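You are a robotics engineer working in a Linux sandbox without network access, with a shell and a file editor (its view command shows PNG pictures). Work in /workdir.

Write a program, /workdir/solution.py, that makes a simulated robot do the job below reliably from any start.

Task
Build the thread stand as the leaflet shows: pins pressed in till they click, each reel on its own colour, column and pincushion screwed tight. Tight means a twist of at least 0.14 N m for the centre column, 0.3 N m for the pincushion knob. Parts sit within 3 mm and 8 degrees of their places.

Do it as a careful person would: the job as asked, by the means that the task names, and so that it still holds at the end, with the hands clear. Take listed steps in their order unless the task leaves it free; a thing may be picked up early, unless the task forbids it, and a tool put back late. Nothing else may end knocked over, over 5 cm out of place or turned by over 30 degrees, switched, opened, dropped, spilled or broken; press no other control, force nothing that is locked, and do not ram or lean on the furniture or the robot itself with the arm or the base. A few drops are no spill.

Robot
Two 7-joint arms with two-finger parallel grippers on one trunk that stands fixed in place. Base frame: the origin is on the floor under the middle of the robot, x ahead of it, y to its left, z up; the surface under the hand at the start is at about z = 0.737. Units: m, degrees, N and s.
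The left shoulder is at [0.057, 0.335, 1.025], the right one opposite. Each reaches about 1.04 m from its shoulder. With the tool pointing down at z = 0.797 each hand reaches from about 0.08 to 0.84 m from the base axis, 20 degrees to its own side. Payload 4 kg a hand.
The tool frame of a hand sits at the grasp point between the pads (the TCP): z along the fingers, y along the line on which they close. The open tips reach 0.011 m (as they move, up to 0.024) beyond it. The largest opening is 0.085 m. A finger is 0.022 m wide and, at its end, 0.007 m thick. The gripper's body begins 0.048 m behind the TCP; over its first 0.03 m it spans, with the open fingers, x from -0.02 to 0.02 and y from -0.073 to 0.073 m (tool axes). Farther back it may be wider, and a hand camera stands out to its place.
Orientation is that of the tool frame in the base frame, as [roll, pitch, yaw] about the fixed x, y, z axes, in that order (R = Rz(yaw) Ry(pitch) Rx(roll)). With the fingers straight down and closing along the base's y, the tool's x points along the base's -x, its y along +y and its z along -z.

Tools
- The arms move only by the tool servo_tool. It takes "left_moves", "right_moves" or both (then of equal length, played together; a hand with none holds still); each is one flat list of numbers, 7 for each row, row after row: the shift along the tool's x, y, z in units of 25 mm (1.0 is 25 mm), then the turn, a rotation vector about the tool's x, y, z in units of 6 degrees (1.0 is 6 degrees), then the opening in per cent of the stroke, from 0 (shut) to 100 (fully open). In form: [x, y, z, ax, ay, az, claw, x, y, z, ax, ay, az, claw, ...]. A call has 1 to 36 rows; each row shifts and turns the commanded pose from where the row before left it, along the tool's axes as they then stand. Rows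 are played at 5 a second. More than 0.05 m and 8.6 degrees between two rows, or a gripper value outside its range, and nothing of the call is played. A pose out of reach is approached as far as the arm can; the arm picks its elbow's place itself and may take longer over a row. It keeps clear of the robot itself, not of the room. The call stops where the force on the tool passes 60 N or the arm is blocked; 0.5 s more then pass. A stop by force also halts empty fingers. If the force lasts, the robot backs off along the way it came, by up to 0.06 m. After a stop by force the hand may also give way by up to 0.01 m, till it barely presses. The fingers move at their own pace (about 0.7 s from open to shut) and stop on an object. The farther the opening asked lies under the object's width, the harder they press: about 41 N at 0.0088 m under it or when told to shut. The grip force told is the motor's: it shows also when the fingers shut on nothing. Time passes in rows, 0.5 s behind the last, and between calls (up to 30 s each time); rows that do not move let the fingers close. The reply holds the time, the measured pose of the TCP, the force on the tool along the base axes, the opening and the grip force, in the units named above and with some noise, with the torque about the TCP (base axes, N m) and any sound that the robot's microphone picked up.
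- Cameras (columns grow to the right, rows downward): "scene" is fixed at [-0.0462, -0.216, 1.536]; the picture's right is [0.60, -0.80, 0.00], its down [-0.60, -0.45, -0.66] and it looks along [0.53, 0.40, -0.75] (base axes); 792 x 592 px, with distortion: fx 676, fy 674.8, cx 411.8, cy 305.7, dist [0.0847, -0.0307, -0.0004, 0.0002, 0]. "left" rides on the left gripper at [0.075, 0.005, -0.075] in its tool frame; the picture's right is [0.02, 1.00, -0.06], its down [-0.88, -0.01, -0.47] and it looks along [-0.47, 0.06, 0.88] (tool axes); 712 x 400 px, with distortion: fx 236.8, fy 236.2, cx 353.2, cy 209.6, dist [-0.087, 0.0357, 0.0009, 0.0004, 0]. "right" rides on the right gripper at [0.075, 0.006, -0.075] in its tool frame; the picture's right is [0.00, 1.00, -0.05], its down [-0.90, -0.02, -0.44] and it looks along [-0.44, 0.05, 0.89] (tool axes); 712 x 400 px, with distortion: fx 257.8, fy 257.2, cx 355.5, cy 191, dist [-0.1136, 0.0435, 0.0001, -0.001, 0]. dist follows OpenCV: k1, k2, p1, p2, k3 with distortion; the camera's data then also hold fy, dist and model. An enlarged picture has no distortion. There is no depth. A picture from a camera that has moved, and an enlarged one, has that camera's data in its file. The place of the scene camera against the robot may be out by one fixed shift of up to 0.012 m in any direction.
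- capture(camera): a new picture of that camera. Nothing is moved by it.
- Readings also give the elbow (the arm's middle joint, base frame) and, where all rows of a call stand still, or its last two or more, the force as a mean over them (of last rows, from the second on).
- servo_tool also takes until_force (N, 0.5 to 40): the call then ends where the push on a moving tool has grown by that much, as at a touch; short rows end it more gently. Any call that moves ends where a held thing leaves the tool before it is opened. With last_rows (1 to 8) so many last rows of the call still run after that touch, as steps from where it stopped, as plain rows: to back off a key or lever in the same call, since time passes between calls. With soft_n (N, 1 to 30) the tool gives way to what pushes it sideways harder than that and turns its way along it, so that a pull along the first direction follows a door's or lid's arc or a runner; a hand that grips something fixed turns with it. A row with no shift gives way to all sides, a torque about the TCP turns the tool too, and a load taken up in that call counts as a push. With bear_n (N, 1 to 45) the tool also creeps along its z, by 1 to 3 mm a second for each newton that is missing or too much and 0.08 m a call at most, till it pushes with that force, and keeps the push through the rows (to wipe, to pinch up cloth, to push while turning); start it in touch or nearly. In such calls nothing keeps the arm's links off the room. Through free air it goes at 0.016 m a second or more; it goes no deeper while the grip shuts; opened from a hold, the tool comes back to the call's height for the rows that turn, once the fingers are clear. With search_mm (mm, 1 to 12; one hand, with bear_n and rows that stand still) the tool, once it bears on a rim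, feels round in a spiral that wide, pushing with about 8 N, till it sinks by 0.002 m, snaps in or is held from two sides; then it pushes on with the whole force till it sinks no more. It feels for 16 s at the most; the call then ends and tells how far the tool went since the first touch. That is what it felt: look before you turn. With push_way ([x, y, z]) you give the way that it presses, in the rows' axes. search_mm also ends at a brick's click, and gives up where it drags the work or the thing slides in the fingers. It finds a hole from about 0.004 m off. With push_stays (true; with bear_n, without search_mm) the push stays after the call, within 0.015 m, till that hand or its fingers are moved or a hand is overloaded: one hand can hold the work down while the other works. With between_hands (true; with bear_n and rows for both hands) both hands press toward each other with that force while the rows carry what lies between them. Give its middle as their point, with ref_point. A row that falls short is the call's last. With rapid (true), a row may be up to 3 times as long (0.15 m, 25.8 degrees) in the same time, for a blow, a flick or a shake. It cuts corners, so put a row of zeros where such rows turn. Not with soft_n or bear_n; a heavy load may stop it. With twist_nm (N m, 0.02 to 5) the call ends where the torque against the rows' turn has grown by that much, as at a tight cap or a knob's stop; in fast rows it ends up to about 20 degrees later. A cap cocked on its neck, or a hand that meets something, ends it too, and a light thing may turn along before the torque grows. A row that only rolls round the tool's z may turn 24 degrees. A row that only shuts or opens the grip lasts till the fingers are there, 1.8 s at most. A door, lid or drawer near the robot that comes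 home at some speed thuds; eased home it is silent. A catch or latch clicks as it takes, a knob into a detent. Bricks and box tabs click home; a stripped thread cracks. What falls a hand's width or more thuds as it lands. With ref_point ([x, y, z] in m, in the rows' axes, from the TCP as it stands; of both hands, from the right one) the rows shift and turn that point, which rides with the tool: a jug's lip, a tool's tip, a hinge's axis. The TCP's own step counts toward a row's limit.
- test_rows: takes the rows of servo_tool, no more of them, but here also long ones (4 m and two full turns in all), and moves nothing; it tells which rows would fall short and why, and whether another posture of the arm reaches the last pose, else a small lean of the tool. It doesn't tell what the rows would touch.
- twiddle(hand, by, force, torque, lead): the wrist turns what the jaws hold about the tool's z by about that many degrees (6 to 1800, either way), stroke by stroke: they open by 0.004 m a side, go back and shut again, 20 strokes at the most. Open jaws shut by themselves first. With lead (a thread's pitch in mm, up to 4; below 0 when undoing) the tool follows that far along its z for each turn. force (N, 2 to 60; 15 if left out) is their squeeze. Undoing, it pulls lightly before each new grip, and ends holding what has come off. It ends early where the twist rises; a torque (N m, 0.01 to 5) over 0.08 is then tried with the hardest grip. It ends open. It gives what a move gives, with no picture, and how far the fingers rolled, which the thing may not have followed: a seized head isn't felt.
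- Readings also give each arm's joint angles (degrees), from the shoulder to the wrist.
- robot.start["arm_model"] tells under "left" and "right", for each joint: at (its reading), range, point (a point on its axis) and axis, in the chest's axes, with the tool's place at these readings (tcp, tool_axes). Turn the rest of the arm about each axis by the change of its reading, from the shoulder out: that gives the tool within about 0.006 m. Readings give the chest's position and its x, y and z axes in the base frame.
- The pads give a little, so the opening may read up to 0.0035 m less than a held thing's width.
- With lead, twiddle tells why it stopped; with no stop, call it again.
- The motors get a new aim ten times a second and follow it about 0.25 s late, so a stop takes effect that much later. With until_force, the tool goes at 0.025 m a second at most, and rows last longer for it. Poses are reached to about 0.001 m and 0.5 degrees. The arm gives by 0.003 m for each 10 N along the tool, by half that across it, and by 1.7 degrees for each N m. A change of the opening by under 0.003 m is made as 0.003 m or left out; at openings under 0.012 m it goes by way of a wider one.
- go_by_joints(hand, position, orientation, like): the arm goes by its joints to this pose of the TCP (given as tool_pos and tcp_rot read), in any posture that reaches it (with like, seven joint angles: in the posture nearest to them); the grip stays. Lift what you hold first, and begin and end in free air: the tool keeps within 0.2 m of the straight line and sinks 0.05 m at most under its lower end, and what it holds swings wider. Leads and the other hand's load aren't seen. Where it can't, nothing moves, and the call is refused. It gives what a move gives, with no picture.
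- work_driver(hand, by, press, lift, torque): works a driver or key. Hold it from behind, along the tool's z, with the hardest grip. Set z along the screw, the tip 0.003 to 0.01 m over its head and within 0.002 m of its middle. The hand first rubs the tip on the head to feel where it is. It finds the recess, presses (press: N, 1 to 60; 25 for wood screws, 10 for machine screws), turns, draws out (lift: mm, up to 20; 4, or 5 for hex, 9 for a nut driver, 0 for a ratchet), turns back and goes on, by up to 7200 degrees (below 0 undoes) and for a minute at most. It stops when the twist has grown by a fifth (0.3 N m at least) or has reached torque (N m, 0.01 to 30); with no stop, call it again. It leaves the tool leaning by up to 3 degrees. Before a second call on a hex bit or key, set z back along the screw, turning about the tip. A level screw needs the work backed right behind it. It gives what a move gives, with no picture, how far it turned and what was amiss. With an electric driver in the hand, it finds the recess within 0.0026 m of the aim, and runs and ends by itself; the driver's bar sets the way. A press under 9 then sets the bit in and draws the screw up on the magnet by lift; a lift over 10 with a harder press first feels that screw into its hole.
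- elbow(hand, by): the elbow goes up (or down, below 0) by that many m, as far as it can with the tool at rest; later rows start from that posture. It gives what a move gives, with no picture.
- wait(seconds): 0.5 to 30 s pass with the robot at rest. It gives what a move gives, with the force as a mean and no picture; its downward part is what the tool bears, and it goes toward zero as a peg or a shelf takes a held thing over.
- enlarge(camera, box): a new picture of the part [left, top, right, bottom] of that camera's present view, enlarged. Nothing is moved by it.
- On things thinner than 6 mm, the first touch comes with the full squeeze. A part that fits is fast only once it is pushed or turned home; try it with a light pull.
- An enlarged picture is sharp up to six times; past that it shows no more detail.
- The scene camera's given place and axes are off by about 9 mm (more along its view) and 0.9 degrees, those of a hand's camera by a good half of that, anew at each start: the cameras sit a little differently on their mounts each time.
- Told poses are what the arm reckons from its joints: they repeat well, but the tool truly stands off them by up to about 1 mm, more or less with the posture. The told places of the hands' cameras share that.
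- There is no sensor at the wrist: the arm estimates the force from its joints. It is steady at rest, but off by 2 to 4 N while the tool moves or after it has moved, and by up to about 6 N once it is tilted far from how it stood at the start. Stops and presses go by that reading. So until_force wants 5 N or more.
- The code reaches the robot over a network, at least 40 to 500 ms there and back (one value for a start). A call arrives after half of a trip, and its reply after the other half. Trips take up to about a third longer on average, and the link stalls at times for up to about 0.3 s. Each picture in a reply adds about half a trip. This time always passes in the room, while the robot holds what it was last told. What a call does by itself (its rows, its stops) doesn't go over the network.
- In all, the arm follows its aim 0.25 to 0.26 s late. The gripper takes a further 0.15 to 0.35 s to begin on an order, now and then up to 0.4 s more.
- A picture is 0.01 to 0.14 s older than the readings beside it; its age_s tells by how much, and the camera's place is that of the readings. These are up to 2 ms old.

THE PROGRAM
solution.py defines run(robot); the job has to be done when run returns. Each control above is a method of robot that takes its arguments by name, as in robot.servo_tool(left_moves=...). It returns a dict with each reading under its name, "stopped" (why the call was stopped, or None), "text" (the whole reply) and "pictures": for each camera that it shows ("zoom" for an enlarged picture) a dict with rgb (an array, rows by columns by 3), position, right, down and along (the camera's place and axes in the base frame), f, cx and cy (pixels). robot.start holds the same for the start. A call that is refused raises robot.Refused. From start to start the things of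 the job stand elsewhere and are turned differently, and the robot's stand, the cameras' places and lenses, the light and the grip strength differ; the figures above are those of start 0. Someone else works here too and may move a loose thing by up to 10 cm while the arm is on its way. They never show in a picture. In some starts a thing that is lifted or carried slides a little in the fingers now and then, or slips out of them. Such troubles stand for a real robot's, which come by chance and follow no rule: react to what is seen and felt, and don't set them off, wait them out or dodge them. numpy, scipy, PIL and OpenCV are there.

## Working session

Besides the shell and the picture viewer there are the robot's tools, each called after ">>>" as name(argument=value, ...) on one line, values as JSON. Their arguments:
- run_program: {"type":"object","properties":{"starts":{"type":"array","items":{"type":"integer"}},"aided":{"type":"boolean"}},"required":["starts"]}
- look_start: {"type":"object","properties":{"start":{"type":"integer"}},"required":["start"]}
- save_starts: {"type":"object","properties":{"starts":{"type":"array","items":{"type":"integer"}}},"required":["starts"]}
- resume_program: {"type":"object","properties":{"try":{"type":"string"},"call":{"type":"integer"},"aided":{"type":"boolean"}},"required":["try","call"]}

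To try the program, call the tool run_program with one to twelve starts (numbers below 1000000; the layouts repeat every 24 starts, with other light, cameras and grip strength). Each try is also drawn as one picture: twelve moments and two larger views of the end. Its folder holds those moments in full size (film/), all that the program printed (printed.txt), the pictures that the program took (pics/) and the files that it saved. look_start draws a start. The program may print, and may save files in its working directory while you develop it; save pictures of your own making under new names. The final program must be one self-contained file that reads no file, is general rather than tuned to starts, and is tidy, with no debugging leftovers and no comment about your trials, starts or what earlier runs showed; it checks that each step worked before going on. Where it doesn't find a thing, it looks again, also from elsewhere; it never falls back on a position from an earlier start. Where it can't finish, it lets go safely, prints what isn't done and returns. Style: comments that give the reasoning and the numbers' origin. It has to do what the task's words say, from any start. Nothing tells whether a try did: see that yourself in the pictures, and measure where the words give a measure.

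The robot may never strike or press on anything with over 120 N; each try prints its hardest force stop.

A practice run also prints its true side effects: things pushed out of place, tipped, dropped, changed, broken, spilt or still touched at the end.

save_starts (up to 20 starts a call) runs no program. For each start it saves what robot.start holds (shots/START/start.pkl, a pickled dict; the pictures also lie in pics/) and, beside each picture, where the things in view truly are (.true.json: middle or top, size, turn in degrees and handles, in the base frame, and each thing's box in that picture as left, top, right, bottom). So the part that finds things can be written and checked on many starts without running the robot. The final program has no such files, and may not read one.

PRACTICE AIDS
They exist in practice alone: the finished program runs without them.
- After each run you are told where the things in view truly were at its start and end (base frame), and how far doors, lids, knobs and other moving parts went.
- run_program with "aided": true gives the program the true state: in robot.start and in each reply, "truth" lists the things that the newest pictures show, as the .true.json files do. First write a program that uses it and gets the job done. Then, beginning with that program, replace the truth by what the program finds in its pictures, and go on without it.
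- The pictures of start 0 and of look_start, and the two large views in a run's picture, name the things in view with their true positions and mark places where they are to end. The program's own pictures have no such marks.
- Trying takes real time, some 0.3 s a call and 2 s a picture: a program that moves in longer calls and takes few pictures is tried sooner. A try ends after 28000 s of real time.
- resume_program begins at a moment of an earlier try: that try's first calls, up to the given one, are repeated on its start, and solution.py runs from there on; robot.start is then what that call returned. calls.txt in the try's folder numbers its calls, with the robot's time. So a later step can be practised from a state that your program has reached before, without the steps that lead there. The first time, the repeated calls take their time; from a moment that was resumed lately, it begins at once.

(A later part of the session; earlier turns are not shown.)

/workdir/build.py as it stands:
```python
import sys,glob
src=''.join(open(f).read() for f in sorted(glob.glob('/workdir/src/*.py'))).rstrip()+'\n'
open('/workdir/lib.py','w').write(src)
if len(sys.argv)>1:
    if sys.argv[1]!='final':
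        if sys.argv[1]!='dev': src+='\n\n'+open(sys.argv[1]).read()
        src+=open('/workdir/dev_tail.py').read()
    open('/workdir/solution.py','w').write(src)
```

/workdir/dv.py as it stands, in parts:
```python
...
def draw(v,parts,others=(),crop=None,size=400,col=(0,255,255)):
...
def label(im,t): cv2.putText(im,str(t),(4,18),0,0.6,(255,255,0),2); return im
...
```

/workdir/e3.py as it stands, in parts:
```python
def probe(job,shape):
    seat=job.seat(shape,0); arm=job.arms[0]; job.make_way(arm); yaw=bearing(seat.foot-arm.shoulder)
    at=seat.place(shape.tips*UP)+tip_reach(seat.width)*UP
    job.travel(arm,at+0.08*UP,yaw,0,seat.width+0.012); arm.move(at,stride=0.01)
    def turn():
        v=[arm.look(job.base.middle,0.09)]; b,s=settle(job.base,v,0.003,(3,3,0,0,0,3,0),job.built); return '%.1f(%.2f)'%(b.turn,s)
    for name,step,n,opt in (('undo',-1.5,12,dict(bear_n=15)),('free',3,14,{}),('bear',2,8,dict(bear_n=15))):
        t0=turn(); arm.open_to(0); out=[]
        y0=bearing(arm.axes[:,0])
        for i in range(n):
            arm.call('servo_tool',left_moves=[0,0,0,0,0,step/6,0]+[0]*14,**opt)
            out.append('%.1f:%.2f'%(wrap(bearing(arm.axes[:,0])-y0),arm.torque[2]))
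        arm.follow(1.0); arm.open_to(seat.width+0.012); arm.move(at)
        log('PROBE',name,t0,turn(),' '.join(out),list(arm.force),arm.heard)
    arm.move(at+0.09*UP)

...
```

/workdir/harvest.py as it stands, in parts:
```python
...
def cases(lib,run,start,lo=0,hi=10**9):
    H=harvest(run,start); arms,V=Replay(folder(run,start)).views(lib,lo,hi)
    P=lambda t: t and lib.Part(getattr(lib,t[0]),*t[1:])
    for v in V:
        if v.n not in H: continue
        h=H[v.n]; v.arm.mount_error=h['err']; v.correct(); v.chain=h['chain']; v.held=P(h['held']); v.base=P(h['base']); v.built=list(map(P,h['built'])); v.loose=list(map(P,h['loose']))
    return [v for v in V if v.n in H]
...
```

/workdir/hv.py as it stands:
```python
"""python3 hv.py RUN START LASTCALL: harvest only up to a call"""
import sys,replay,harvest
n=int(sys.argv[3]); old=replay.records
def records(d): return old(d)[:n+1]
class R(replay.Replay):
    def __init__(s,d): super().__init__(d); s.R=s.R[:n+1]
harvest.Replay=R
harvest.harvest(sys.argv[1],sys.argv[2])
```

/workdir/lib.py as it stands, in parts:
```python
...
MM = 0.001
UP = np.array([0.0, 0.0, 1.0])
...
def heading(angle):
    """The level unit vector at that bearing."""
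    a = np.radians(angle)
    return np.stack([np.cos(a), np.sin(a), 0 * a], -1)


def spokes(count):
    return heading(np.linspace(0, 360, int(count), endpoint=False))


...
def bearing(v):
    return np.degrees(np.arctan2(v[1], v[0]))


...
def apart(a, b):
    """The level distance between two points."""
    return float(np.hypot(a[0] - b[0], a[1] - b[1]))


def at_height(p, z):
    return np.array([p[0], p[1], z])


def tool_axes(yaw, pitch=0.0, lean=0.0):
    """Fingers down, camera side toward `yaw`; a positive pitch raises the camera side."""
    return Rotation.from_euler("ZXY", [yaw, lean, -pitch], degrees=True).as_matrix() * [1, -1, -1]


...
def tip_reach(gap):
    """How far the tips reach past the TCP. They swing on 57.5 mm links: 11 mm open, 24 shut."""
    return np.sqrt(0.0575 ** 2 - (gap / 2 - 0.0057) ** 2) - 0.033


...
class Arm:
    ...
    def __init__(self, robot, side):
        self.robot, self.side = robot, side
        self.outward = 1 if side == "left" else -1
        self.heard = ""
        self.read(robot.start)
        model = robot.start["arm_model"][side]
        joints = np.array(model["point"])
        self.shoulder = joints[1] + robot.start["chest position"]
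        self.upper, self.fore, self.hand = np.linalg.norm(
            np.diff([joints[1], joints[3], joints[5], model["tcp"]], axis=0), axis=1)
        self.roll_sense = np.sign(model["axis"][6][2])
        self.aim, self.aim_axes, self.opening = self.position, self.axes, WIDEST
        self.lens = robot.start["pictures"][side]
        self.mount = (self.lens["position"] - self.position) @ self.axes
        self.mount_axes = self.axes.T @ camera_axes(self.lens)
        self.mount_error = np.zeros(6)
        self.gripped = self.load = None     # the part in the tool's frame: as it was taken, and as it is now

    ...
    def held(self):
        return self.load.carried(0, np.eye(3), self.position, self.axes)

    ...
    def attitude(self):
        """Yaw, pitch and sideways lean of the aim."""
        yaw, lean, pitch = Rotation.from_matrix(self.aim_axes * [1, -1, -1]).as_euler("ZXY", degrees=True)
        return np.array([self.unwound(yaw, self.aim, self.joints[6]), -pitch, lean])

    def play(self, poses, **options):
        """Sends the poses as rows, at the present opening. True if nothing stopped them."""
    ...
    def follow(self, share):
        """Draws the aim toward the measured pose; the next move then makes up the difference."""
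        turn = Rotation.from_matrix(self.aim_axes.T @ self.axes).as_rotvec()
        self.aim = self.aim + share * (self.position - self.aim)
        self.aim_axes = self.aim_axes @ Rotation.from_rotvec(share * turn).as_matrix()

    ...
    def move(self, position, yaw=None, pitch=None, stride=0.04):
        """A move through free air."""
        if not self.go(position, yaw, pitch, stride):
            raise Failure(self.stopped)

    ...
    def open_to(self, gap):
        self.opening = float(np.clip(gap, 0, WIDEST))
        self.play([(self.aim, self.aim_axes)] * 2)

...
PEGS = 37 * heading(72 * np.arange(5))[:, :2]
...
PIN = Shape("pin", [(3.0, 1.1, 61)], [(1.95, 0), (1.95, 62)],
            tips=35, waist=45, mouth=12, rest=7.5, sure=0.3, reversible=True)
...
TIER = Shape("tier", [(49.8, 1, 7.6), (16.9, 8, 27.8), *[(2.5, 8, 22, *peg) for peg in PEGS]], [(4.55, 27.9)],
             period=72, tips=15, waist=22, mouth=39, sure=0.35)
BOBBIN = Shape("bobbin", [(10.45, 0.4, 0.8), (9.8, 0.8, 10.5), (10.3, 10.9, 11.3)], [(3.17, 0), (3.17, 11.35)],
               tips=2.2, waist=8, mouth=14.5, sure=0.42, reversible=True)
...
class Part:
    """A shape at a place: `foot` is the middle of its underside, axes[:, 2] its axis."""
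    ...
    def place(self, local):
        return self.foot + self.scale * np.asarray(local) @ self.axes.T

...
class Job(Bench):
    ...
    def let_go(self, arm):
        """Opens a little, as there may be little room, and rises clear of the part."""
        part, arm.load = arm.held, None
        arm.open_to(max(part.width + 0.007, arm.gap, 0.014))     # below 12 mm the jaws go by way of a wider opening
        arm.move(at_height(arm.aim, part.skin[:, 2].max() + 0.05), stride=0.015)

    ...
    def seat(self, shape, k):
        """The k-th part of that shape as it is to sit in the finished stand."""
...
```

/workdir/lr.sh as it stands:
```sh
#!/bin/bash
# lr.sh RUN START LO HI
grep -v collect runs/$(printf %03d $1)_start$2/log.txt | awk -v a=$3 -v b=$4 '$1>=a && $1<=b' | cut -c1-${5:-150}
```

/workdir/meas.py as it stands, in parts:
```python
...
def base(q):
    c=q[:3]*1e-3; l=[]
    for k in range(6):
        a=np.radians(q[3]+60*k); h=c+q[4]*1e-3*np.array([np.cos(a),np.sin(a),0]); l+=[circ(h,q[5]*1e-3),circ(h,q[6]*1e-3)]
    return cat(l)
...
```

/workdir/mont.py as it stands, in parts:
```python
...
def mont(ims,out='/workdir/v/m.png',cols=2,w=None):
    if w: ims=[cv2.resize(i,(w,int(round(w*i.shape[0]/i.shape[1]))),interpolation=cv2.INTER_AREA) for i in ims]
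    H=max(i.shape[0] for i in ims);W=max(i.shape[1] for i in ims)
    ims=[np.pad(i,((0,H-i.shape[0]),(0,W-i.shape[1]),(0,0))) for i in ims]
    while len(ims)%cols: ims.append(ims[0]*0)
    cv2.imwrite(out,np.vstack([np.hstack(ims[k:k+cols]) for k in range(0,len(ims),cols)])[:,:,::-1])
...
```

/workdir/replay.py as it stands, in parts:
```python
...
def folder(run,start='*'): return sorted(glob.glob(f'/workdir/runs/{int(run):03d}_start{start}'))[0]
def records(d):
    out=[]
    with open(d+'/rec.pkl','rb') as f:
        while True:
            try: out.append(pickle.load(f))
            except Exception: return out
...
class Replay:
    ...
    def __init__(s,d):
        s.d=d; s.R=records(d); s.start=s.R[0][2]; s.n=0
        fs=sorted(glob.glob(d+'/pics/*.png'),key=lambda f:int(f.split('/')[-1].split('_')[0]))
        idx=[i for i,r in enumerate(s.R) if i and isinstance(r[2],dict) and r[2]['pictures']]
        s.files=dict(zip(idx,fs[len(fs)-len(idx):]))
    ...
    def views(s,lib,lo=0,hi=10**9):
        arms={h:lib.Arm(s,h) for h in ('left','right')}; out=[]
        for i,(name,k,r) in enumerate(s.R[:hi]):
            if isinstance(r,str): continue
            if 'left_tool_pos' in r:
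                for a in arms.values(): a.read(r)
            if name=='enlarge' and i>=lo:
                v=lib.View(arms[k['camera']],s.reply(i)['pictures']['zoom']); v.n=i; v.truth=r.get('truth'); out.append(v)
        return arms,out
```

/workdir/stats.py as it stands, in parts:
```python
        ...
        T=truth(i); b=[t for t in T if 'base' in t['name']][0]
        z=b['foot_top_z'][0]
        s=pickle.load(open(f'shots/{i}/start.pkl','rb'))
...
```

```bash
cd /workdir && cat > cl.py <<'E'
"""python3 cl.py RUN START LO HI [name of a thing]: the calls"""
import sys,numpy as np
from replay import *
R=records(folder(sys.argv[1],sys.argv[2]))
for n in range(int(sys.argv[3]),int(sys.argv[4])+1):
    name,k,r=R[n]
    if isinstance(r,str): print(n,name,r); continue
    if name=='enlarge':
        h=k['camera']; T=[t for t in r.get('truth') or [] if len(sys.argv)>5 and sys.argv[5] in t['name']]
        p=r['pictures']['zoom']['position']; T=sorted(T,key=lambda t:np.linalg.norm(np.subtract(t['centre'],pos if 'pos' in dir() else p)))[:1]
        print(n,'look',[(t['centre'],t['tilt']) for t in T]); continue
    h=k.get('hand') or ('left' if 'left_moves' in k else 'right'); pos=np.array(r[h+'_tool_pos'])
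    rows=np.array(k.get(h+'_moves',[0]*7)).reshape(-1,7)
    print(n,name[:5],len(rows),'d%.1f'%(rows[:,2].sum()*25),{a:b for a,b in k.items() if 'moves' not in a} or '',np.round(pos*1e3,1),np.round(r[h+'_wrist_force'],0),'gap%.1f'%(r[h+'_finger_gap']*1e3),(r['stopped'] or '')[11:150],r.get('heard') or '')
E
python3 cl.py 20 15 136 150 pin; echo; python3 cl.py 20 5 162 175 pin; echo; python3 cl.py 20 5 504 514 pin
```

```text
136 look [([0.472, 0.173, 0.824], 0)]
137 look [([0.473, 0.173, 0.824], 0)]
138 servo 6 d16.0 {'until_force': 9} [468.3 173.2 834.9] [-1.  2.  0.] gap5.6  
139 servo 4 d6.0 {'until_force': 9} [468.3 173.8 828.7] [-1.  2.  0.] gap5.6  
140 servo 3 d3.9 {'until_force': 9} [468.1 173.3 824.9] [-1.  2.  0.] gap5.6  
141 servo 10 d14.9 {'until_force': 6} [468.  173.4 818.8] [-1.  1.  1.] gap5.6 row 7 (left hand): the force on the tool changed by as much as was asked; the commanded pose now lies on the row's line, as far along as th 
142 servo 3 d0.0 {'bear_n': 20, 'search_mm': 3} [472.3 172.6 812.7] [-1.  2.  2.] gap5.6 row 3 (left hand): it sank and bears again, or is held from two sides; the commanded pose is now the measured one 
143 servo 12 d14.1 {'until_force': 28} [473.1 172.7 812.1] [-2.  2.  1.] gap5.6 row 12 (left hand): the force on the tool changed by as much as was asked; the commanded pose now lies on the row's line, as far along as t 
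144 servo 3 d-0.4  [473.3 173.2 812.1] [-2.  3.  1.] gap5.6  
145 servo 2 d0.0  [473.4 172.9 812.3] [-1.  1.  0.] gap13.9  
146 servo 6 d-50.3  [473.8 172.6 862.8] [-1.  2. -1.] gap13.9  
147 servo 2 d0.0  [473.6 172.6 862.6] [-0.  2. -1.] gap0.0  
148 servo 3 d15.4  [468.5 173.1 847.3] [ 0.  1. -0.] gap0.0  
149 servo 21 d27.6 {'until_force': 40} [471.  169.4 838.1] [-6.  1. 38.] gap0.0  
150 servo 3 d-11.3  [470.3 170.7 838.1] [-1. -1. 16.] gap0.0  

162 look [([0.51, 0.135, 0.835], 0)]
163 servo 6 d16.2 {'until_force': 9} [508.4 134.5 848.3] [-0.  1.  0.] gap5.4  
164 servo 4 d6.2 {'until_force': 9} [508.7 134.6 842. ] [-0.  1. -1.] gap5.4  
165 servo 3 d4.0 {'until_force': 9} [508.  134.5 837.7] [-0.  0. -1.] gap5.4  
166 servo 10 d14.8 {'until_force': 6} [508.4 134.6 833.7] [-1.  1. -0.] gap5.4 row 6 (left hand): the force on the tool changed by as much as was asked; the commanded pose now lies on the row's line, as far along as th 
167 servo 3 d0.0 {'bear_n': 20, 'search_mm': 3} [507.9 133.5 828.5] [-0.  1. -0.] gap5.4 row 3 (left hand): it sank and bears again, or is held from two sides; the commanded pose is now the measured one 
168 servo 14 d16.9 {'until_force': 28} [509.3 133.8 827.9] [1. 2. 0.] gap5.4 row 13 (left hand): the force on the tool changed by as much as was asked; the commanded pose now lies on the row's line, as far along as t 
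169 servo 3 d0.0  [509.5 134.3 827.9] [ 1.  2. -0.] gap5.4  
170 servo 2 d0.0  [507.9 133.6 827.2] [-1.  1.  0.] gap13.9  
171 servo 6 d-49.9  [508.8 133.5 877.1] [-2.  0. -0.] gap13.9  
172 servo 2 d0.0  [508.8 133.5 877.1] [-2.  0.  0.] gap0.0  
173 servo 3 d17.9  [507.7 134.9 859.3] [-1.  0.  1.] gap0.0  
174 servo 21 d27.6 {'until_force': 40} [508.8 131.7 851.2] [-9.  3. 36.] gap0.0  
175 servo 3 d-10.9  [508.9 131.8 851.4] [-4.  0. 18.] gap0.0  

504 servo 3 d3.8 {'until_force': 9} [630.4 115.2 837.6] [-1.  1. -1.] gap5.4  
505 servo 10 d15.0 {'until_force': 6} [629.8 115.4 830.6] [ 0. -0. -0.] gap5.4 row 7 (left hand): the force on the tool changed by as much as was asked; the commanded pose now lies on the row's line, as far along as th 
506 servo 3 d0.0 {'bear_n': 20, 'search_mm': 3} [630.4 115.2 826.8] [-3.  1.  9.] gap5.4  
507 servo 13 d15.6 {'until_force': 28} [632.1 115.2 826.1] [-6.  4. 29.] gap5.4  
508 servo 3 d-8.7  [632.2 115.1 826.1] [-2.  3. 18.] gap5.4  
509 servo 2 d0.0  [632.1 115.2 826.1] [-0.  0. -0.] gap13.9  
510 servo 6 d-50.4  [630.2 114.8 864.1] [-2.  0. -1.] gap13.9  
511 servo 2 d0.0  [629.1 115.  863.9] [-2.  0. -0.] gap0.0  
512 servo 3 d4.4  [629.1 115.8 859.2] [-1.  1. -1.] gap0.0  
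513 servo 21 d27.6 {'until_force': 40} [631.1 114.8 850.9] [-9.  3. 28.] gap0.0  
514 servo 3 d-8.3  [631.1 114.4 851. ] [-4.  1. 16.] gap0.0  
```

```bash
cd /workdir && for d in runs/019_start{8,13,22} runs/020_start{5,11,22}; do echo $d; awk '/STEP/{s=$3} s=="pin" && /down|feel|press/' $d/log.txt | cut -c1-100 | sed -e 's/stopped in row//; s/(le.*hand): the force//; s/(le//; s/(ri//; s/it sank and bears again, or is held from two sides/SANK/' | awk '{$1=""; printf "%s%s", ($2=="down"?"\n":" |"), $0}'; echo; done
```

```text
runs/019_start8

 down (0.0 -0.0 5.5) 8 | press (1.2 -0.2 57.1) [-3.5 4.1 18.2] snap
 down (0.3 0.1 4.8) 10 (l | press (0.6 -0.5 57.5) [-4.7 2.8 15.1] snap
 down (0.4 -0.4 5.3) 9 | press (0.7 -0.1 57.3) [-5 4.1 15.7] snap
 down (0.2 0.1 4.2) | press (1.4 -0.6 57.6) [-3.4 3.4 18.4] snap
 down (-0.3 -0.1 9.6) 8 | feel (-0.1 0.2 -1.0) SANK snap
 down (0.3 -0.0 10.0) 6 | feel (0.7 -1.3 -0.6) SANK snap
runs/019_start13

 down (0.2 0.4 11.0) 6 | feel (-0.1 0.1 0.1) SANK snap
 down (0.1 0.0 11.4) 5 | feel (0.0 -0.2 0.2) SANK snap
 down (-0.1 0.1 5.7) 7 | press (0.2 0.2 57.6) [-3.3 2.6 19.1] snap
 down (0.4 -0.1 6.5) 7 | press (0.8 -0.5 59.1) [-3.6 0.4 15.6] snap
 down (0.1 0.0 7.5) 8 | press (0.7 -0.3 58.6) [-1.8 0.6 16.9] snap
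 down (0.1 -0.6 9.6) 7 | feel (-0.1 -0.6 -1.1) SANK snap
runs/019_start22

 down (0.0 0.2 5.0) 10 (l | press (-0.0 -0.4 57.9) [-5.8 5.5 19] snap
 down (-0.5 -0.7 10.4) 6 | feel (-0.1 0.3 -0.8) SANK snap
 down (0.3 -0.1 6.0) 8 | press (0.2 0.0 58.6) [-5 4.5 16.6] snap
 down (0.0 -0.1 10.2) 7 | feel (-0.2 0.0 -0.1) SANK snap
 down (0.3 0.1 10.1) 7 | feel (-0.5 0.1 -0.2) SANK snap
runs/020_start5

 down (-0.1 0.2 11.2) 6 | feel (-0.2 -0.3 6.0) SANK | press (0.6 -0.6 64.0) [1.1 2.1 0] 13 | press (0.1 -2.7 87.3) [-9.3 3.2 36.2]
 down (-0.0 -0.4 0.8) snap
 down (0.0 0.1 10.6) 7 | feel (0.6 0.7 4.7) | press (-0.1 -0.8 57.8) [-3.3 7 22.9] snap
 down (0.3 -0.2 9.1) 8 | feel (0.0 0.2 4.9) | press (0.2 -0.7 57.1) [-2.9 3.6 21.9] snap
 down (-0.3 -0.1 8.5) 7 | feel (0.0 -0.0 4.7) | press (2.4 -0.7 62.0) [-6.1 4.3 29] | press (1.4 -1.1 86.8) [-8.9 3.2 27.8]
 down (-0.7 -0.0 0.7) | press (-2.7 -0.2 85.5) [-5.4 1.4 18.2] | press (2.9 -1.2 86.8) [-5.6 2.4 27.3]
runs/020_start11

 down (-0.2 0.0 10.5) 6 | feel (0.7 1.2 -1.4) SANK snap
 down (-0.3 0.3 4.6) 8 | press (1.2 -2.0 57.2) [-2.6 2.6 15.7] | press (3.4 -0.5 83.2) [-4.2 8.4 33.7]
 down (0.0 0.4 10.2) 7 | feel (0.6 0.0 -1.8) SANK snap
 down (0.1 -0.3 4.1) 9 | press (-0.0 -1.0 54.6) [-4.4 3 18.5] snap
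 down (0.3 -0.4 4.5) 8 | press (0.7 -0.7 54.7) [-1.5 1.9 18.2] snap
 down (1.0 -0.1 4.6) 9 | press (0.5 -0.0 54.9) [-2 5.8 17.4] snap
runs/020_start22

 down (-0.2 -0.4 6.6) 8 | press (-0.1 -0.7 58.3) [-5.5 5.3 19] snap
 down (0.2 -0.4 6.1) 8 | press (-0.2 -0.4 58.3) [-4.7 4.2 19.3] snap
 down (0.3 -0.1 10.5) 6 | feel (-0.2 -0.1 0.2) SANK snap
 down (0.4 0.5 5.0) 9 | press (0.2 -0.4 59.0) [-6.6 2.2 20.2] snap
 down (0.0 -0.2 5.0) 9 | press (-0.2 0.4 58.5) [-5.3 1 20.6] snap
 down (-0.2 -0.2 10.3) 5 | feel (-0.5 0.1 -0.0) SANK snap
```

```bash
cd /workdir && cat > tp.py <<'E'
"""python3 tp.py RUN START name [maxdist]: true places of things near the base, whenever they change"""
import sys,numpy as np
from replay import *
R=records(folder(sys.argv[1],sys.argv[2])); last=set(); base=None; D=float(sys.argv[4]) if len(sys.argv)>4 else .09
lo,hi=(map(int,sys.argv[5:7]) if len(sys.argv)>5 else (0,1e9))
for n,(name,k,r) in enumerate(R):
    if isinstance(r,str): continue
    if r.get('heard') and lo<=n<=hi: print(n,'HEARD',r['heard'])
    for t in r.get('truth') or []:
        if 'base' in t['name']: base=t
    if name!='enlarge' or not lo<=n<=hi: continue
    for t in r.get('truth') or []:
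        if sys.argv[3] in t['name'] and base and np.hypot(*np.subtract(t['centre'],base['centre'])[:2])<D:
            key=(*np.round(np.array(t['centre'])*1e3).astype(int).tolist(),t['tilt'])
            if key not in last and t['centre'][2]-base['centre'][2]<(.04 if 'pin' in sys.argv[3] else .12): print(n,key,'foot over base foot %.0f'%((t['foot_top_z'][0]-base['foot_top_z'][0])*1e3)); last.add(key)
E
for s in 15 5 11; do echo == $s; python3 tp.py 20 $s "spool pin" | head -32 | tr '\n' ';' | sed 's/foot over base foot/f/g'; echo; done
```

```text
== 15
159 (473, 174, 786, 4) f 17;309 HEARD snap;310 (473, 173, 779, 4) f 10;320 (472, 173, 780, 2) f 11;382 (472, 173, 780, 1) f 11;469 (474, 172, 779, 7) f 10;479 (473, 174, 780, 5) f 11;501 (493, 173, 765, 90) f 23;569 (473, 174, 780, 4) f 11;573 (471, 170, 780, 7) f 11;581 (470, 171, 780, 6) f 11;
== 5
184 (510, 136, 798, 3) f 17;257 (510, 135, 798, 5) f 16;259 HEARD snap;267 (508, 134, 793, 2) f 11;344 (508, 134, 793, 0) f 11;441 HEARD snap;474 HEARD snap;478 (591, 68, 793, 0) f 12;619 (592, 68, 793, 0) f 12;619 (509, 134, 793, 0) f 11;
== 11
216 HEARD snap;219 (378, 33, 786, 1) f 11;254 HEARD snap;256 (378, 33, 786, 0) f 11;284 HEARD snap;287 (461, 96, 786, 2) f 11;303 (461, 96, 786, 1) f 11;313 HEARD snap;317 (424, 144, 786, 1) f 11;344 HEARD snap;348 (424, 144, 786, 0) f 11;348 (461, 96, 786, 0) f 11;375 HEARD snap;523 (424, 143, 786, 1) f 11;567 HEARD thud;957 HEARD thud;1120 HEARD thud;
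```

```bash
cd /workdir && python3 cl.py 20 5 255 260 pin | cut -c1-130; python3 cl.py 20 15 308 312 pin| cut -c1-130; python3 cl.py 20 11 246 255 pin| cut -c1-130;  python3 cl.py 20 5 439 442 pin| cut -c1-130; python3 - <<'E'
from replay import *
for s,n in ((5,167),(5,168),(5,174),(15,142),(5,506)):
    r=records(folder(20,s))[n][2]; print(s,n,r['left_torque'],r['left_tcp_rot'],{k:v for k,v in r.items() if not k.startswith(('left_','right_','chest')) and k not in('text','pictures','truth','stopped')})
E
```

```text
255 servo 8 d0.0  [511.2 134.9 906.2] [-1.  0. -1.] gap5.4  
256 servo 4 d41.8  [516.9 132.5 884.5] [-1.  3. 35.] gap5.4  
257 look [([0.515, 0.133, 0.857], 5)]
258 look [([0.515, 0.133, 0.857], 5)]
259 servo 9 d29.0 {'until_force': 9} [516.3 130.4 879.4] [-1.  2.  0.] gap5.4 row 4 (left hand): the force on the tool changed by 
260 servo 7 d-40.0  [516.9 130.8 920.1] [-1.  1. -1.] gap5.4  
308 servo 10 d0.2  [470.  174.  881.9] [-1.  2. -0.] gap5.6  
309 servo 4 d31.3  [476.3 171.5 863.8] [ 1.  2. 24.] gap5.6  snap
310 look [([0.473, 0.173, 0.779], 4)]
311 look [([0.473, 0.173, 0.779], 4)]
312 servo 7 d22.2 {'until_force': 9} [477.6 171.8 863. ] [-0.  1.  1.] gap5.6 row 3 (left hand): the force on the tool changed by 
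246 servo 10 d15.0 {'until_force': 6} [436.5  41.5 819.5] [-3.  1. -0.] gap5.6 row 8 (left hand): the force on the tool changed by
247 servo 13 d15.6 {'until_force': 28} [438.5  39.2 814.6] [-3.  3. 16.] gap5.6  
248 servo 3 d-4.7  [438.5  39.2 814.2] [-0.  1.  6.] gap5.6  
249 servo 2 d0.0  [438.5  39.3 814.2] [-1.  1.  1.] gap14.0  
250 servo 6 d-50.1  [437.5  40.8 860.5] [-2.  0. -0.] gap14.0  
251 servo 2 d0.0  [437.4  40.8 860.5] [-2.  0. -0.] gap0.0  
252 servo 3 d8.5  [437.6  41.  851.9] [-2.  2.  0.] gap0.0  
253 servo 21 d27.6 {'until_force': 40} [440.7  40.7 840.6] [-4.  8. 34.] gap0.0  
254 servo 3 d-10.1  [438.7  40.  838.7] [-2.  3. 12.] gap0.0  snap
255 servo 3 d-30.0  [437.6  40.8 863.5] [-1.  3.  0.] gap0.0  
439 servo 10 d14.9 {'until_force': 6} [531.3  77.7 833.1] [-1.  0. -0.] gap5.4 row 7 (left hand): the force on the tool changed by
440 servo 3 d0.0 {'bear_n': 20, 'search_mm': 3} [531.4  76.4 827.2] [2. 3. 7.] gap5.4  
441 servo 13 d15.6 {'until_force': 28} [531.1  76.1 821.9] [-3.  7. 23.] gap5.4  snap
442 servo 3 d-6.9  [530.8  76.3 821.9] [ 0.  4. 13.] gap5.4  
5 167 [-0.29, -0.14, 0.03] [179.4, 0.6, 175.0] {'time': 410.5, "left joints allow a turn about the tool's z of": [60.0, -360.0], 'the left tool went since the first touch': [-0.0007, -0.001, -0.0053], 'stopped in row 3 (left hand)': 'it sank and bears again, or is held from two sides; the commanded pose is now the measured one'}
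5 168 [-0.38, -0.38, 0.03] [179.7, 0.8, 175.0] {'time': 413.6, "left joints allow a turn about the tool's z of": [60.0, -360.0], 'stopped in row 13 (left hand)': "the force on the tool changed by as much as was asked; the commanded pose now lies on the row's line, as far along as the tool got"}
5 174 [-0.28, -0.2, 0.24] [180.0, 0.6, 175.0] {'time': 425.2, "left joints allow a turn about the tool's z of": [60.0, -360.0]}
15 142 [-0.27, -0.31, -0.01] [179.1, 0.1, 179.8] {'time': 398.9, "left joints allow a turn about the tool's z of": [70.0, -360.0], 'the left tool went since the first touch': [0.0041, -0.0009, -0.0061], 'stopped in row 3 (left hand)': 'it sank and bears again, or is held from two sides; the commanded pose is now the measured one'}
5 506 [0.1, -0.04, 0.09] [-179.5, 0.5, -9.6] {'time': 1006.3, "left joints allow a turn about the tool's z of": [210.0, -200.0], 'the left tool went since the first touch': [0.0005, -0.0003, -0.0035]}
```

```bash
cd /workdir && cat > x1.py <<'E'
MODE='ramp'
def go(job):
    arm=job.arms[0]; seat=job.seat(PIN,len(job.built)-1); arm.heard=''
    def truth():
        r=arm.robot.enlarge(camera=arm.side,box=[200,100,500,400])
        T=sorted([t for t in r['truth'] if 'spool pin' in t['name']],key=lambda t:apart(t['centre'],seat.foot))
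        print('truth',T[0]['centre'],T[0]['tilt'],'seat',np.round(seat.middle,4))
    def show(t): print(t,np.round((arm.held.foot-seat.foot)*1e3,1),np.round((arm.position-seat.foot)*1e3,1)[:2],arm.force,round(arm.held.tilt,1),arm.stopped[29:60],arm.heard)
    truth(); show('start')
    if MODE=='ramp':
        for i in range(14):
            arm.play([(arm.aim-0.002*UP,arm.aim_axes)]*2); show(i)
            if arm.heard or arm.force[2]>46: break
    else:
        for f in (15,22,30,38,45):
            p,a=arm.aim,arm.aim_axes
            if MODE=='twist': poses=[(p,a@Rotation.from_euler('z',t,degrees=True).as_matrix()) for t in (0,0,4,8,4,0,-4,-8,-4,0,0)]
            if MODE=='circle': c=at_height(seat.foot,p[2])+at_height(arm.position-arm.held.place(PIN.waist*UP),0); poses=[(c,a)]*2+[(c+0.0015*s,a) for s in spokes(6)]+[(c,a)]*2
            if MODE=='still': poses=[(p,a)]*10
            arm.play(poses,bear_n=f); arm.follow(1.0); show(f)
            if arm.heard: break
    truth()
E
pgrep -fa hv.py; time OMP_NUM_THREADS=1 python3 resume.py 20 5 167 x1.py
```

```text
replay ended: Diverged('call 168: servo_tool vs None')
real	0m38.077s
user	0m38.082s
sys	0m1.091s
```

>>> resume_program(try="020_start5", call=167, aided=true)

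```text
start 5: the program ran to its end; ended at 425 s after 17 calls; force stops 0; side effects: stand pin2 is still touched; picture: runs/021_start5/film.png
truly, at the start (base frame, m): thread stand base middle [0.569, 0.125, 0.769], turned -97.0 degrees; red cotton reel middle [0.408, 0.242, 0.773], turned 18.0 degrees; orange cotton reel middle [0.524, 0.252, 0.773], turned 13.0 degrees; yellow cotton reel middle [0.575, 0.422, 0.773], turned -99.0 degrees; green cotton reel middle [0.387, 0.203, 0.773], turned 162.0 degrees; blue cotton reel middle [0.618, 0.478, 0.773], turned 6.0 degrees; purple cotton reel middle [0.457, 0.386, 0.773], turned 148.0 degrees; wound bobbin middle [0.36, 0.098, 0.758], turned 89.0 degrees; wound bobbin middle [0.48, 0.002, 0.758], turned 137.0 degrees; wound bobbin middle [0.339, -0.112, 0.758], turned -6.0 degrees; wound bobbin middle [0.4, 0.01, 0.758], turned -85.0 degrees; wound bobbin middle [0.534, -0.064, 0.758], turned -112.0 degrees; bobbin tier middle [0.541, -0.248, 0.766], turned 91.0 degrees; spool pin middle [0.677, 0.266, 0.782], turned 138.0 degrees; spool pin middle [0.7, 0.282, 0.782], turned 79.0 degrees; spool pin middle [0.677, 0.345, 0.782], turned -103.0 degrees
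truly, at the end (base frame, m): thread stand base middle [0.569, 0.125, 0.769], turned -98.0 degrees; red cotton reel middle [0.408, 0.242, 0.773], turned 18.0 degrees; orange cotton reel middle [0.524, 0.252, 0.773], turned 13.0 degrees; yellow cotton reel middle [0.575, 0.422, 0.773], turned -99.0 degrees; green cotton reel middle [0.387, 0.203, 0.773], turned 162.0 degrees; blue cotton reel middle [0.619, 0.477, 0.773], turned 6.0 degrees; purple cotton reel middle [0.457, 0.386, 0.773], turned 148.0 degrees; wound bobbin middle [0.36, 0.098, 0.758], turned 89.0 degrees; wound bobbin middle [0.48, 0.002, 0.758], turned 137.0 degrees; wound bobbin middle [0.339, -0.112, 0.758], turned -6.0 degrees; wound bobbin middle [0.4, 0.01, 0.758], turned -85.0 degrees; wound bobbin middle [0.534, -0.065, 0.758], turned -112.0 degrees; bobbin tier middle [0.541, -0.248, 0.766], turned 91.0 degrees; spool pin middle [0.678, 0.266, 0.782], turned 138.0 degrees; spool pin middle [0.7, 0.282, 0.782], turned 79.0 degrees; spool pin middle [0.51, 0.134, 0.798], turned -135.0 degrees
truth [0.508, 0.134, 0.799] 1 seat [0.5087 0.1344 0.7936]
start [-0.3 -0.2  6. ] [-0.8 -0.9] [-0.4  1.3 -0.2] 0.8  
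0 [-0.3 -0.3  6. ] [-0.8 -1. ] [-1.4  1.6  3.4] 0.8  
1 [-0.3 -0.3  6. ] [-0.8 -1. ] [-2.3  2.1  7.1] 0.8  
2 [-0.3 -0.3  6. ] [-0.8 -1.1] [-3.2  2.7 11.1] 0.9  
3 [-0.3 -0.4  6. ] [-0.7 -1.2] [-4.2  3.  14.7] 0.9  
4 [-0.3 -0.4  6. ] [-0.7 -1.3] [-5.   3.6 18.3] 0.9  
5 [ 0.3 -0.5  5.6] [-0.3 -1.3] [-5.1  2.9 21.6] 0.9  
6 [ 1.4 -0.7  5.3] [ 0.7 -1.4] [-5.7  3.3 24.4] 1.0  
7 [ 1.7 -0.8  5.2] [ 0.9 -1.5] [-5.9  3.7 26.8] 1.0  
8 [ 2.5 -0.7  4.9] [ 1.5 -1.4] [-5.6  4.3 30.1] 1.2  
9 [ 2.8 -0.6  4.4] [ 1.7 -1.4] [-5.9  4.3 33.1] 1.3  
10 [ 3.5 -0.6  3.7] [ 2.2 -1.4] [-5.9  4.7 35.1] 1.5  
11 [ 3.8 -0.8  2. ] [ 2.4 -1.6] [-5.6  4.4 36.5] 1.6  
12 [ 4.  -0.8  0.9] [ 2.6 -1.6] [-6.4  4.7 37.8] 1.6  
13 [ 4.4 -1.  -1.1] [ 3.  -1.8] [-6.3  4.9 37.5] 1.6  
truth [0.51, 0.134, 0.798] 4 seat [0.5087 0.1344 0.7936]
real 64 cpu 0
```

```bash
cd /workdir && sed -i "s/^MODE=.*/MODE='twist'/" x1.py && python3 resume.py 20 5 167 x1.py
```

```text
(no output)
```

>>> resume_program(try="020_start5", call=167, aided=true)

```text
start 5: the program ran to its end; ended at 426 s after 8 calls; force stops 0; side effects: stand pin2 is still touched; picture: runs/022_start5/film.png
truly, at the start (base frame, m): thread stand base middle [0.569, 0.125, 0.769], turned -97.0 degrees; red cotton reel middle [0.408, 0.242, 0.773], turned 18.0 degrees; orange cotton reel middle [0.524, 0.252, 0.773], turned 13.0 degrees; yellow cotton reel middle [0.575, 0.422, 0.773], turned -99.0 degrees; green cotton reel middle [0.387, 0.203, 0.773], turned 162.0 degrees; blue cotton reel middle [0.618, 0.478, 0.773], turned 6.0 degrees; purple cotton reel middle [0.457, 0.386, 0.773], turned 148.0 degrees; wound bobbin middle [0.36, 0.098, 0.758], turned 89.0 degrees; wound bobbin middle [0.48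, 0.002, 0.758], turned 137.0 degrees; wound bobbin middle [0.339, -0.112, 0.758], turned -6.0 degrees; wound bobbin middle [0.4, 0.01, 0.758], turned -85.0 degrees; wound bobbin middle [0.534, -0.064, 0.758], turned -112.0 degrees; bobbin tier middle [0.541, -0.248, 0.766], turned 91.0 degrees; spool pin middle [0.677, 0.266, 0.782], turned 138.0 degrees; spool pin middle [0.7, 0.282, 0.782], turned 79.0 degrees; spool pin middle [0.677, 0.345, 0.782], turned -103.0 degrees
truly, at the end (base frame, m): thread stand base middle [0.569, 0.125, 0.769], turned -98.0 degrees; red cotton reel middle [0.408, 0.242, 0.773], turned 18.0 degrees; orange cotton reel middle [0.524, 0.252, 0.773], turned 13.0 degrees; yellow cotton reel middle [0.575, 0.422, 0.773], turned -99.0 degrees; green cotton reel middle [0.387, 0.203, 0.773], turned 162.0 degrees; blue cotton reel middle [0.619, 0.477, 0.773], turned 6.0 degrees; purple cotton reel middle [0.457, 0.386, 0.773], turned 148.0 degrees; wound bobbin middle [0.36, 0.098, 0.758], turned 89.0 degrees; wound bobbin middle [0.48, 0.002, 0.758], turned 137.0 degrees; wound bobbin middle [0.339, -0.112, 0.758], turned -6.0 degrees; wound bobbin middle [0.4, 0.01, 0.758], turned -85.0 degrees; wound bobbin middle [0.534, -0.065, 0.758], turned -112.0 degrees; bobbin tier middle [0.541, -0.248, 0.766], turned 91.0 degrees; spool pin middle [0.678, 0.266, 0.782], turned 138.0 degrees; spool pin middle [0.7, 0.282, 0.782], turned 79.0 degrees; spool pin middle [0.51, 0.134, 0.797], turned -142.0 degrees
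truth [0.508, 0.134, 0.799] 1 seat [0.5087 0.1344 0.7936]
start [-0.3 -0.2  6. ] [-0.8 -0.9] [-0.4  1.3 -0.2] 0.8  
15 [ 1.1 -0.4  5.6] [ 0.3 -0.8] [-4.4  3.  15.1] 0.8  
22 [ 2.5 -0.3  4.4] [ 1.6 -1. ] [-4.   2.8 20.9] 1.1  
30 [ 4.  -0.7  2.7] [ 2.7 -1.4] [-4.2  4.4 29.9] 1.4  
38 [ 5.  -0.8 -2.2] [ 3.5 -1.5] [-5.3  5.2 36.7] 1.6  
45 [  5.9  -0.8 -12.4] [ 4.4 -1.7] [-6.8  6.3 44.6] 1.7  
truth [0.51, 0.134, 0.797] 4 seat [0.5087 0.1344 0.7936]
real 60 cpu 0
```

```bash
cd /workdir && cat > x1.py <<'E'
def go(job):
    arm=job.arms[0]; seat=job.seat(PIN,len(job.built)-1); arm.heard=''
    def truth():
        r=arm.robot.enlarge(camera=arm.side,box=[200,100,500,400])
        T=sorted([t for t in r['truth'] if 'spool pin' in t['name']],key=lambda t:apart(t['centre'],seat.foot))
        print('truth',T[0]['centre'],T[0]['tilt'],T[0]['foot_top_z'])
    def show(t): print(t,'z%.1f'%((arm.held.foot-seat.foot)[2]*1e3),np.round((waist()-seat.foot)*1e3,1)[:2],'defl',np.round((arm.position-arm.aim)*1e3,1),arm.force,arm.stopped[29:60],arm.heard)
    waist=lambda: arm.held.place(PIN.waist*UP)
    def ramp():
        f0=arm.force
        for i in range(10):
            shift=at_height(seat.foot-waist()+0.0002*(arm.force-f0),-0.003)
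            arm.play([(arm.aim+shift,arm.aim_axes)]*2); show(i)
            if arm.heard or arm.force[2]>31: break
        truth()
        arm.play([(arm.position,arm.aim_axes)]*3); show('relief')
    show('start'); ramp()
    if not arm.heard:
        p,a=arm.aim,arm.aim_axes
        arm.play([(p,a@Rotation.from_euler('z',t,degrees=True).as_matrix()) for t in (0,0,8,16,8,0,-8,-16,-8,0,0)],bear_n=10); arm.follow(1.0); show('twist'); truth()
        ramp()
E
python3 resume.py 20 5 167 x1.py
```

```text
(no output)
```

>>> resume_program(try="020_start5", call=167, aided=true)

```text
start 5: the program ran to its end; ended at 428 s after 19 calls; force stops 0; side effects: stand pin2 is still touched; picture: runs/023_start5/film.png
truly, at the start (base frame, m): thread stand base middle [0.569, 0.125, 0.769], turned -97.0 degrees; red cotton reel middle [0.408, 0.242, 0.773], turned 18.0 degrees; orange cotton reel middle [0.524, 0.252, 0.773], turned 13.0 degrees; yellow cotton reel middle [0.575, 0.422, 0.773], turned -99.0 degrees; green cotton reel middle [0.387, 0.203, 0.773], turned 162.0 degrees; blue cotton reel middle [0.618, 0.478, 0.773], turned 6.0 degrees; purple cotton reel middle [0.457, 0.386, 0.773], turned 148.0 degrees; wound bobbin middle [0.36, 0.098, 0.758], turned 89.0 degrees; wound bobbin middle [0.48, 0.002, 0.758], turned 137.0 degrees; wound bobbin middle [0.339, -0.112, 0.758], turned -6.0 degrees; wound bobbin middle [0.4, 0.01, 0.758], turned -85.0 degrees; wound bobbin middle [0.534, -0.064, 0.758], turned -112.0 degrees; bobbin tier middle [0.541, -0.248, 0.766], turned 91.0 degrees; spool pin middle [0.677, 0.266, 0.782], turned 138.0 degrees; spool pin middle [0.7, 0.282, 0.782], turned 79.0 degrees; spool pin middle [0.677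, 0.345, 0.782], turned -103.0 degrees
truly, at the end (base frame, m): thread stand base middle [0.569, 0.126, 0.769], turned -98.0 degrees; red cotton reel middle [0.408, 0.242, 0.773], turned 18.0 degrees; orange cotton reel middle [0.524, 0.252, 0.773], turned 13.0 degrees; yellow cotton reel middle [0.575, 0.422, 0.773], turned -99.0 degrees; green cotton reel middle [0.387, 0.203, 0.773], turned 162.0 degrees; blue cotton reel middle [0.618, 0.478, 0.773], turned 6.0 degrees; purple cotton reel middle [0.457, 0.386, 0.773], turned 148.0 degrees; wound bobbin middle [0.36, 0.098, 0.758], turned 89.0 degrees; wound bobbin middle [0.48, 0.002, 0.758], turned 137.0 degrees; wound bobbin middle [0.339, -0.112, 0.758], turned -6.0 degrees; wound bobbin middle [0.4, 0.01, 0.758], turned -85.0 degrees; wound bobbin middle [0.534, -0.064, 0.758], turned -112.0 degrees; bobbin tier middle [0.541, -0.248, 0.766], turned 91.0 degrees; spool pin middle [0.7, 0.282, 0.782], turned 79.0 degrees; spool pin middle [0.509, 0.134, 0.797], turned -139.0 degrees; spool pin middle [0.707, 0.377, 0.782], turned 13.0 degrees
start z6.0 [-0.6 -0.7] defl [0. 0. 0.] [-0.4  1.3 -0.2]  
0 z6.0 [-0.5 -0.7] defl [-0.4 -0.6  3. ] [-3.1  0.9  5.6]  
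1 z6.0 [-0.5 -0.8] defl [-0.4 -1.3  6. ] [-4.3  1.4 11.2]  
2 z6.0 [-0.5 -0.7] defl [-0.2 -2.   9. ] [-4.3  1.6 16.2]  
3 z5.9 [-0.5 -0.5] defl [ 0.  -2.6 11.9] [-5.2  1.2 21.6]  
4 z5.2 [ 0.7 -0.6] defl [ 1.7 -3.2 14.2] [-4.8  1.7 25.5]  
5 z5.0 [ 0.7 -0.4] defl [ 3.2 -3.7 17. ] [-3.2  0.9 28.7]  
6 z3.6 [ 1.1 -0.7] defl [ 4.7 -4.3 18.6] [-2.8  1.6 32.2]  
truth [0.509, 0.134, 0.797] 2 [0.767, 0.827]
relief z3.6 [ 1.2 -0.8] defl [ 0.3 -0.2  0. ] [1.7 1.7 1.8]  
twist z3.9 [ 1.3 -1.2] defl [0. 0. 0.] [-1.8  2.9 10.2]  
truth [0.509, 0.134, 0.797] 3 [0.768, 0.827]
0 z3.9 [ 1.1 -1. ] defl [ 1.  -0.9  3. ] [-0.2  1.6 14.3]  
1 z3.9 [ 1.1 -1. ] defl [ 1.8 -1.6  6. ] [-1.5  2.2 20.1]  
2 z3.8 [ 1.  -0.9] defl [ 2.7 -2.4  8.9] [-1.5  1.8 25. ]  
3 z3.9 [ 0.6 -0.8] defl [ 3.2 -2.9 12. ] [-1.3  1.7 29.4]  
4 z3.9 [ 0.6 -0.8] defl [ 3.7 -3.5 15. ] [-2.4  2.5 35.2]  
truth [0.509, 0.134, 0.797] 2 [0.768, 0.827]
relief z3.8 [ 1.3 -0.7] defl [ 0.8  0.1 -0.1] [ 0.1  2.  11.1]  
real 51 cpu 0
```

```bash
cd /workdir && cat > x1.py <<'E'
def go(job):
    arm=job.arms[0]; seat=job.seat(PIN,len(job.built)-1); arm.heard=''
    def truth():
        r=arm.robot.enlarge(camera=arm.side,box=[200,100,500,400])
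        T=sorted([t for t in r['truth'] if 'spool pin' in t['name']],key=lambda t:apart(t['centre'],seat.foot))
        return T[0]['tilt'],T[0]['foot_top_z'][0]
    def show(t): print(t,np.round((arm.position-seat.foot)*1e3,1),arm.force,arm.stopped[29:60],arm.heard,truth())
    way=-UP+heading(bearing(arm.shoulder-seat.foot))/3
    def press(f):
        start=at_height(seat.foot,arm.position[2]); a=tool_axes(arm.attitude()[0]); end=start+way*f*0.00054
        arm.play([(p,a) for p in np.linspace(start,end,10)]+[(end,a)]); show(f)
        if not arm.heard:
            arm.play([(end+0.002*s,a) for s in spokes(8)]+[(end,a)]*2); show(' circle')
        arm.play([(p,a) for p in np.linspace(end,at_height(start,arm.position[2]),4)])
    for f in (15,24,30):
        press(f)
        if arm.heard: return
    job.let_go(arm); home = seat.foot + (seat.height + tip_reach(0)) * UP
    arm.open_to(0); arm.move(home+0.012*UP); arm.go(home,stride=0.0015,until_force=5); show('touch')
    for f in (30,38,46,54):
        press(f)
        if arm.heard: return
E
python3 resume.py 20 5 167 x1.py
```

```text
(no output)
```

>>> resume_program(try="020_start5", call=167, aided=true)

```text
start 5: the program ran to its end; ended at 454 s after 32 calls; force stops 0; side effects: stand pin2 is still touched; picture: runs/024_start5/film.png
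truly, at the start (base frame, m): thread stand base middle [0.569, 0.125, 0.769], turned -97.0 degrees; red cotton reel middle [0.408, 0.242, 0.773], turned 18.0 degrees; orange cotton reel middle [0.524, 0.252, 0.773], turned 13.0 degrees; yellow cotton reel middle [0.575, 0.422, 0.773], turned -99.0 degrees; green cotton reel middle [0.387, 0.203, 0.773], turned 162.0 degrees; blue cotton reel middle [0.618, 0.478, 0.773], turned 6.0 degrees; purple cotton reel middle [0.457, 0.386, 0.773], turned 148.0 degrees; wound bobbin middle [0.36, 0.098, 0.758], turned 89.0 degrees; wound bobbin middle [0.48, 0.002, 0.758], turned 137.0 degrees; wound bobbin middle [0.339, -0.112, 0.758], turned -6.0 degrees; wound bobbin middle [0.4, 0.01, 0.758], turned -85.0 degrees; wound bobbin middle [0.534, -0.064, 0.758], turned -112.0 degrees; bobbin tier middle [0.541, -0.248, 0.766], turned 91.0 degrees; spool pin middle [0.677, 0.266, 0.782], turned 138.0 degrees; spool pin middle [0.7, 0.282, 0.782], turned 79.0 degrees; spool pin middle [0.677, 0.345, 0.782], turned -103.0 degrees
truly, at the end (base frame, m): thread stand base middle [0.569, 0.126, 0.769], turned -99.0 degrees; red cotton reel middle [0.408, 0.242, 0.773], turned 18.0 degrees; orange cotton reel middle [0.524, 0.252, 0.773], turned 13.0 degrees; yellow cotton reel middle [0.575, 0.422, 0.773], turned -99.0 degrees; green cotton reel middle [0.387, 0.203, 0.773], turned 162.0 degrees; blue cotton reel middle [0.618, 0.478, 0.773], turned 6.0 degrees; purple cotton reel middle [0.457, 0.386, 0.773], turned 148.0 degrees; wound bobbin middle [0.36, 0.098, 0.758], turned 89.0 degrees; wound bobbin middle [0.48, 0.002, 0.758], turned 137.0 degrees; wound bobbin middle [0.339, -0.112, 0.758], turned -6.0 degrees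; wound bobbin middle [0.4, 0.01, 0.758], turned -85.0 degrees; wound bobbin middle [0.534, -0.064, 0.758], turned -112.0 degrees; bobbin tier middle [0.541, -0.248, 0.766], turned 91.0 degrees; spool pin middle [0.508, 0.135, 0.792], turned -129.0 degrees; spool pin middle [0.707, 0.377, 0.782], turned 13.0 degrees; spool pin middle [0.696, 0.417, 0.782], turned -75.0 degrees
15 [-0.7 -0.1 64.5] [-1.9  1.8 13.9]   (0, 0.769)
 circle [-0.7  0.  64.4] [-1.3  0.6 13.9]   (0, 0.769)
24 [-0.9 -0.1 64.4] [-1.8  1.5 22.7]   (1, 0.769)
 circle [-0.9  0.  64.2] [-2.3  0.9 23.2]   (1, 0.769)
30 [-1.   0.4 63.6] [-2.2  0.  26.9]   (1, 0.768)
 circle [-1.   0.3 63.5] [-1.4 -0.1 25.9]   (1, 0.768)
touch [ 0.4 -0.3 87.5] [-1.3  2.1  0.4] : the force on the tool changed  (1, 0.768)
30 [-0.8 -0.7 87. ] [-0.8  1.9 25.9]   (1, 0.768)
 circle [-0.8 -1.6 86.5] [-1.4  0.5 25. ]   (2, 0.767)
38 [-1.4 -1.8 86.3] [-0.8  0.8 33.2]   (2, 0.767)
 circle [-2.6 -0.9 81.6] [-1.   0.2 25.2]  snap (2, 0.762)
real 106 cpu 0
```

```bash
cd /workdir && ./lr.sh 20 11 740 860 130; ./lr.sh 20 22 855 930 130; cat > t13.py <<'E'
from dv import *
from harvest import cases
ims=[]
for s,ns,k in ((11,(788,789,796),2),(22,(859,860,867),1)):
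    for v in cases(lib,20,s,ns[0]-3,ns[-1]+1)[-3:]:
        t=[p for p in v.built if p.shape is TIER][0]; seat=Part(BOBBIN,t.place(np.r_[PEGS[k],8]*MM),t.scale)
        ims.append(label(draw(v,[seat,t]+([v.held] if v.held else []),crop=0.055,size=420),f'{v.n} {v.chain[0]}'))
mont(ims,cols=3)
E
python3 t13.py
```

```text
740   sight (0.1 0.3 0.0) 2.49 0.541
740   seated (-1.8 0.6 1.4) -0 0.635
740 STEP bobbin 1
740   square -2.49
749 inspect bobbin (333.1 -357.0 738.0) s0.937 tilt0.0 0.799 (-0.4 0.8 0.5) [0.836 0.759 0.803]
749 pick right -13.2 280 0
754   gap 0.000288 (-0.4 -0.4 0.2) 
756   load (-0.4 -0.0 -0.0) [0.612 0.615] (-0.0 0.0 -0.3) 0.124
759   load SLID (2.5 -0.5 0.0) [0.531 0.511] (0.1 -0.4 2.9) -0.237
760   sight (0.1 0.1 0.0) -0.576 0.514
764   down (0.7 0.3 10.3) stopped in row 7 (ri 
765   feel (-3.5 1.3 -3.3) : it sank and bears again, or is held from two side 
768   sight (-1.0 -0.2 0.0) -0.346 0.562
768   seated (-0.0 -0.0 1.5) -0 0.655
768 STEP bobbin 2
768   square 0.346
778 inspect bobbin (355.4 -74.0 746.8) s0.935 tilt0.0 0.773 (-0.5 0.4 0.9) [0.836 0.684 0.798]
778 pick right -13.2 30 0
783   gap -5.57e-05 (0.6 0.2 0.2) 
785   load (-0.0 0.1 0.0) [0.671 0.671] (-0.0 0.1 0.0) 0.212
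788   load (0.5 -0.4 0.0) [0.605 0.59] (-0.1 -0.3 0.5) 0.193
789   sight (-0.4 0.1 0.0) -0.501 0.568
793   down (0.2 0.4 1.1)  
796   sight (-0.1 -0.1 0.0) -8.46 0.477
796   seated (-0.3 0.0 4.9) 0 0.197
796 TROUBLE the bobbin is not in its place
854 base base (401.3 88.6 745.5) s0.941 tilt0.0 -113 0.614 [4.46 23.2 46 109 218 278]
854   seated (-0.8 1.2 5.1) 0 0.228
854 STEP bobbin 2
854   square 8.46
854 pick left 0 -35.2 0
856   load (0.3 -0.2 0.0) [0.497 0.489] (-0.0 -0.3 0.3) 0.00125
859   load (0.1 -0.5 0.0) [0.463 0.461] (-0.0 -0.6 0.2) -0.0484
860   sight (0.4 -0.4 0.0) -0.996 0.534
864   down (-0.2 -0.4 1.1)  
867   sight (-0.0 -0.3 0.0) 6.47 0.508
867   seated (0.3 0.0 0.3) 0 0.12
867 TROUBLE the bobbin is not in its place
923 base base (557.3 137.1 754.3) s0.957 tilt0.0 -136 0.578 [5.15 22.6 44 99.4 229 277]
923   seated (-1.1 0.3 6.3) 0 0.252
923 STEP bobbin 1
923   square -6.47
923 pick left 0 -21.6 0
```

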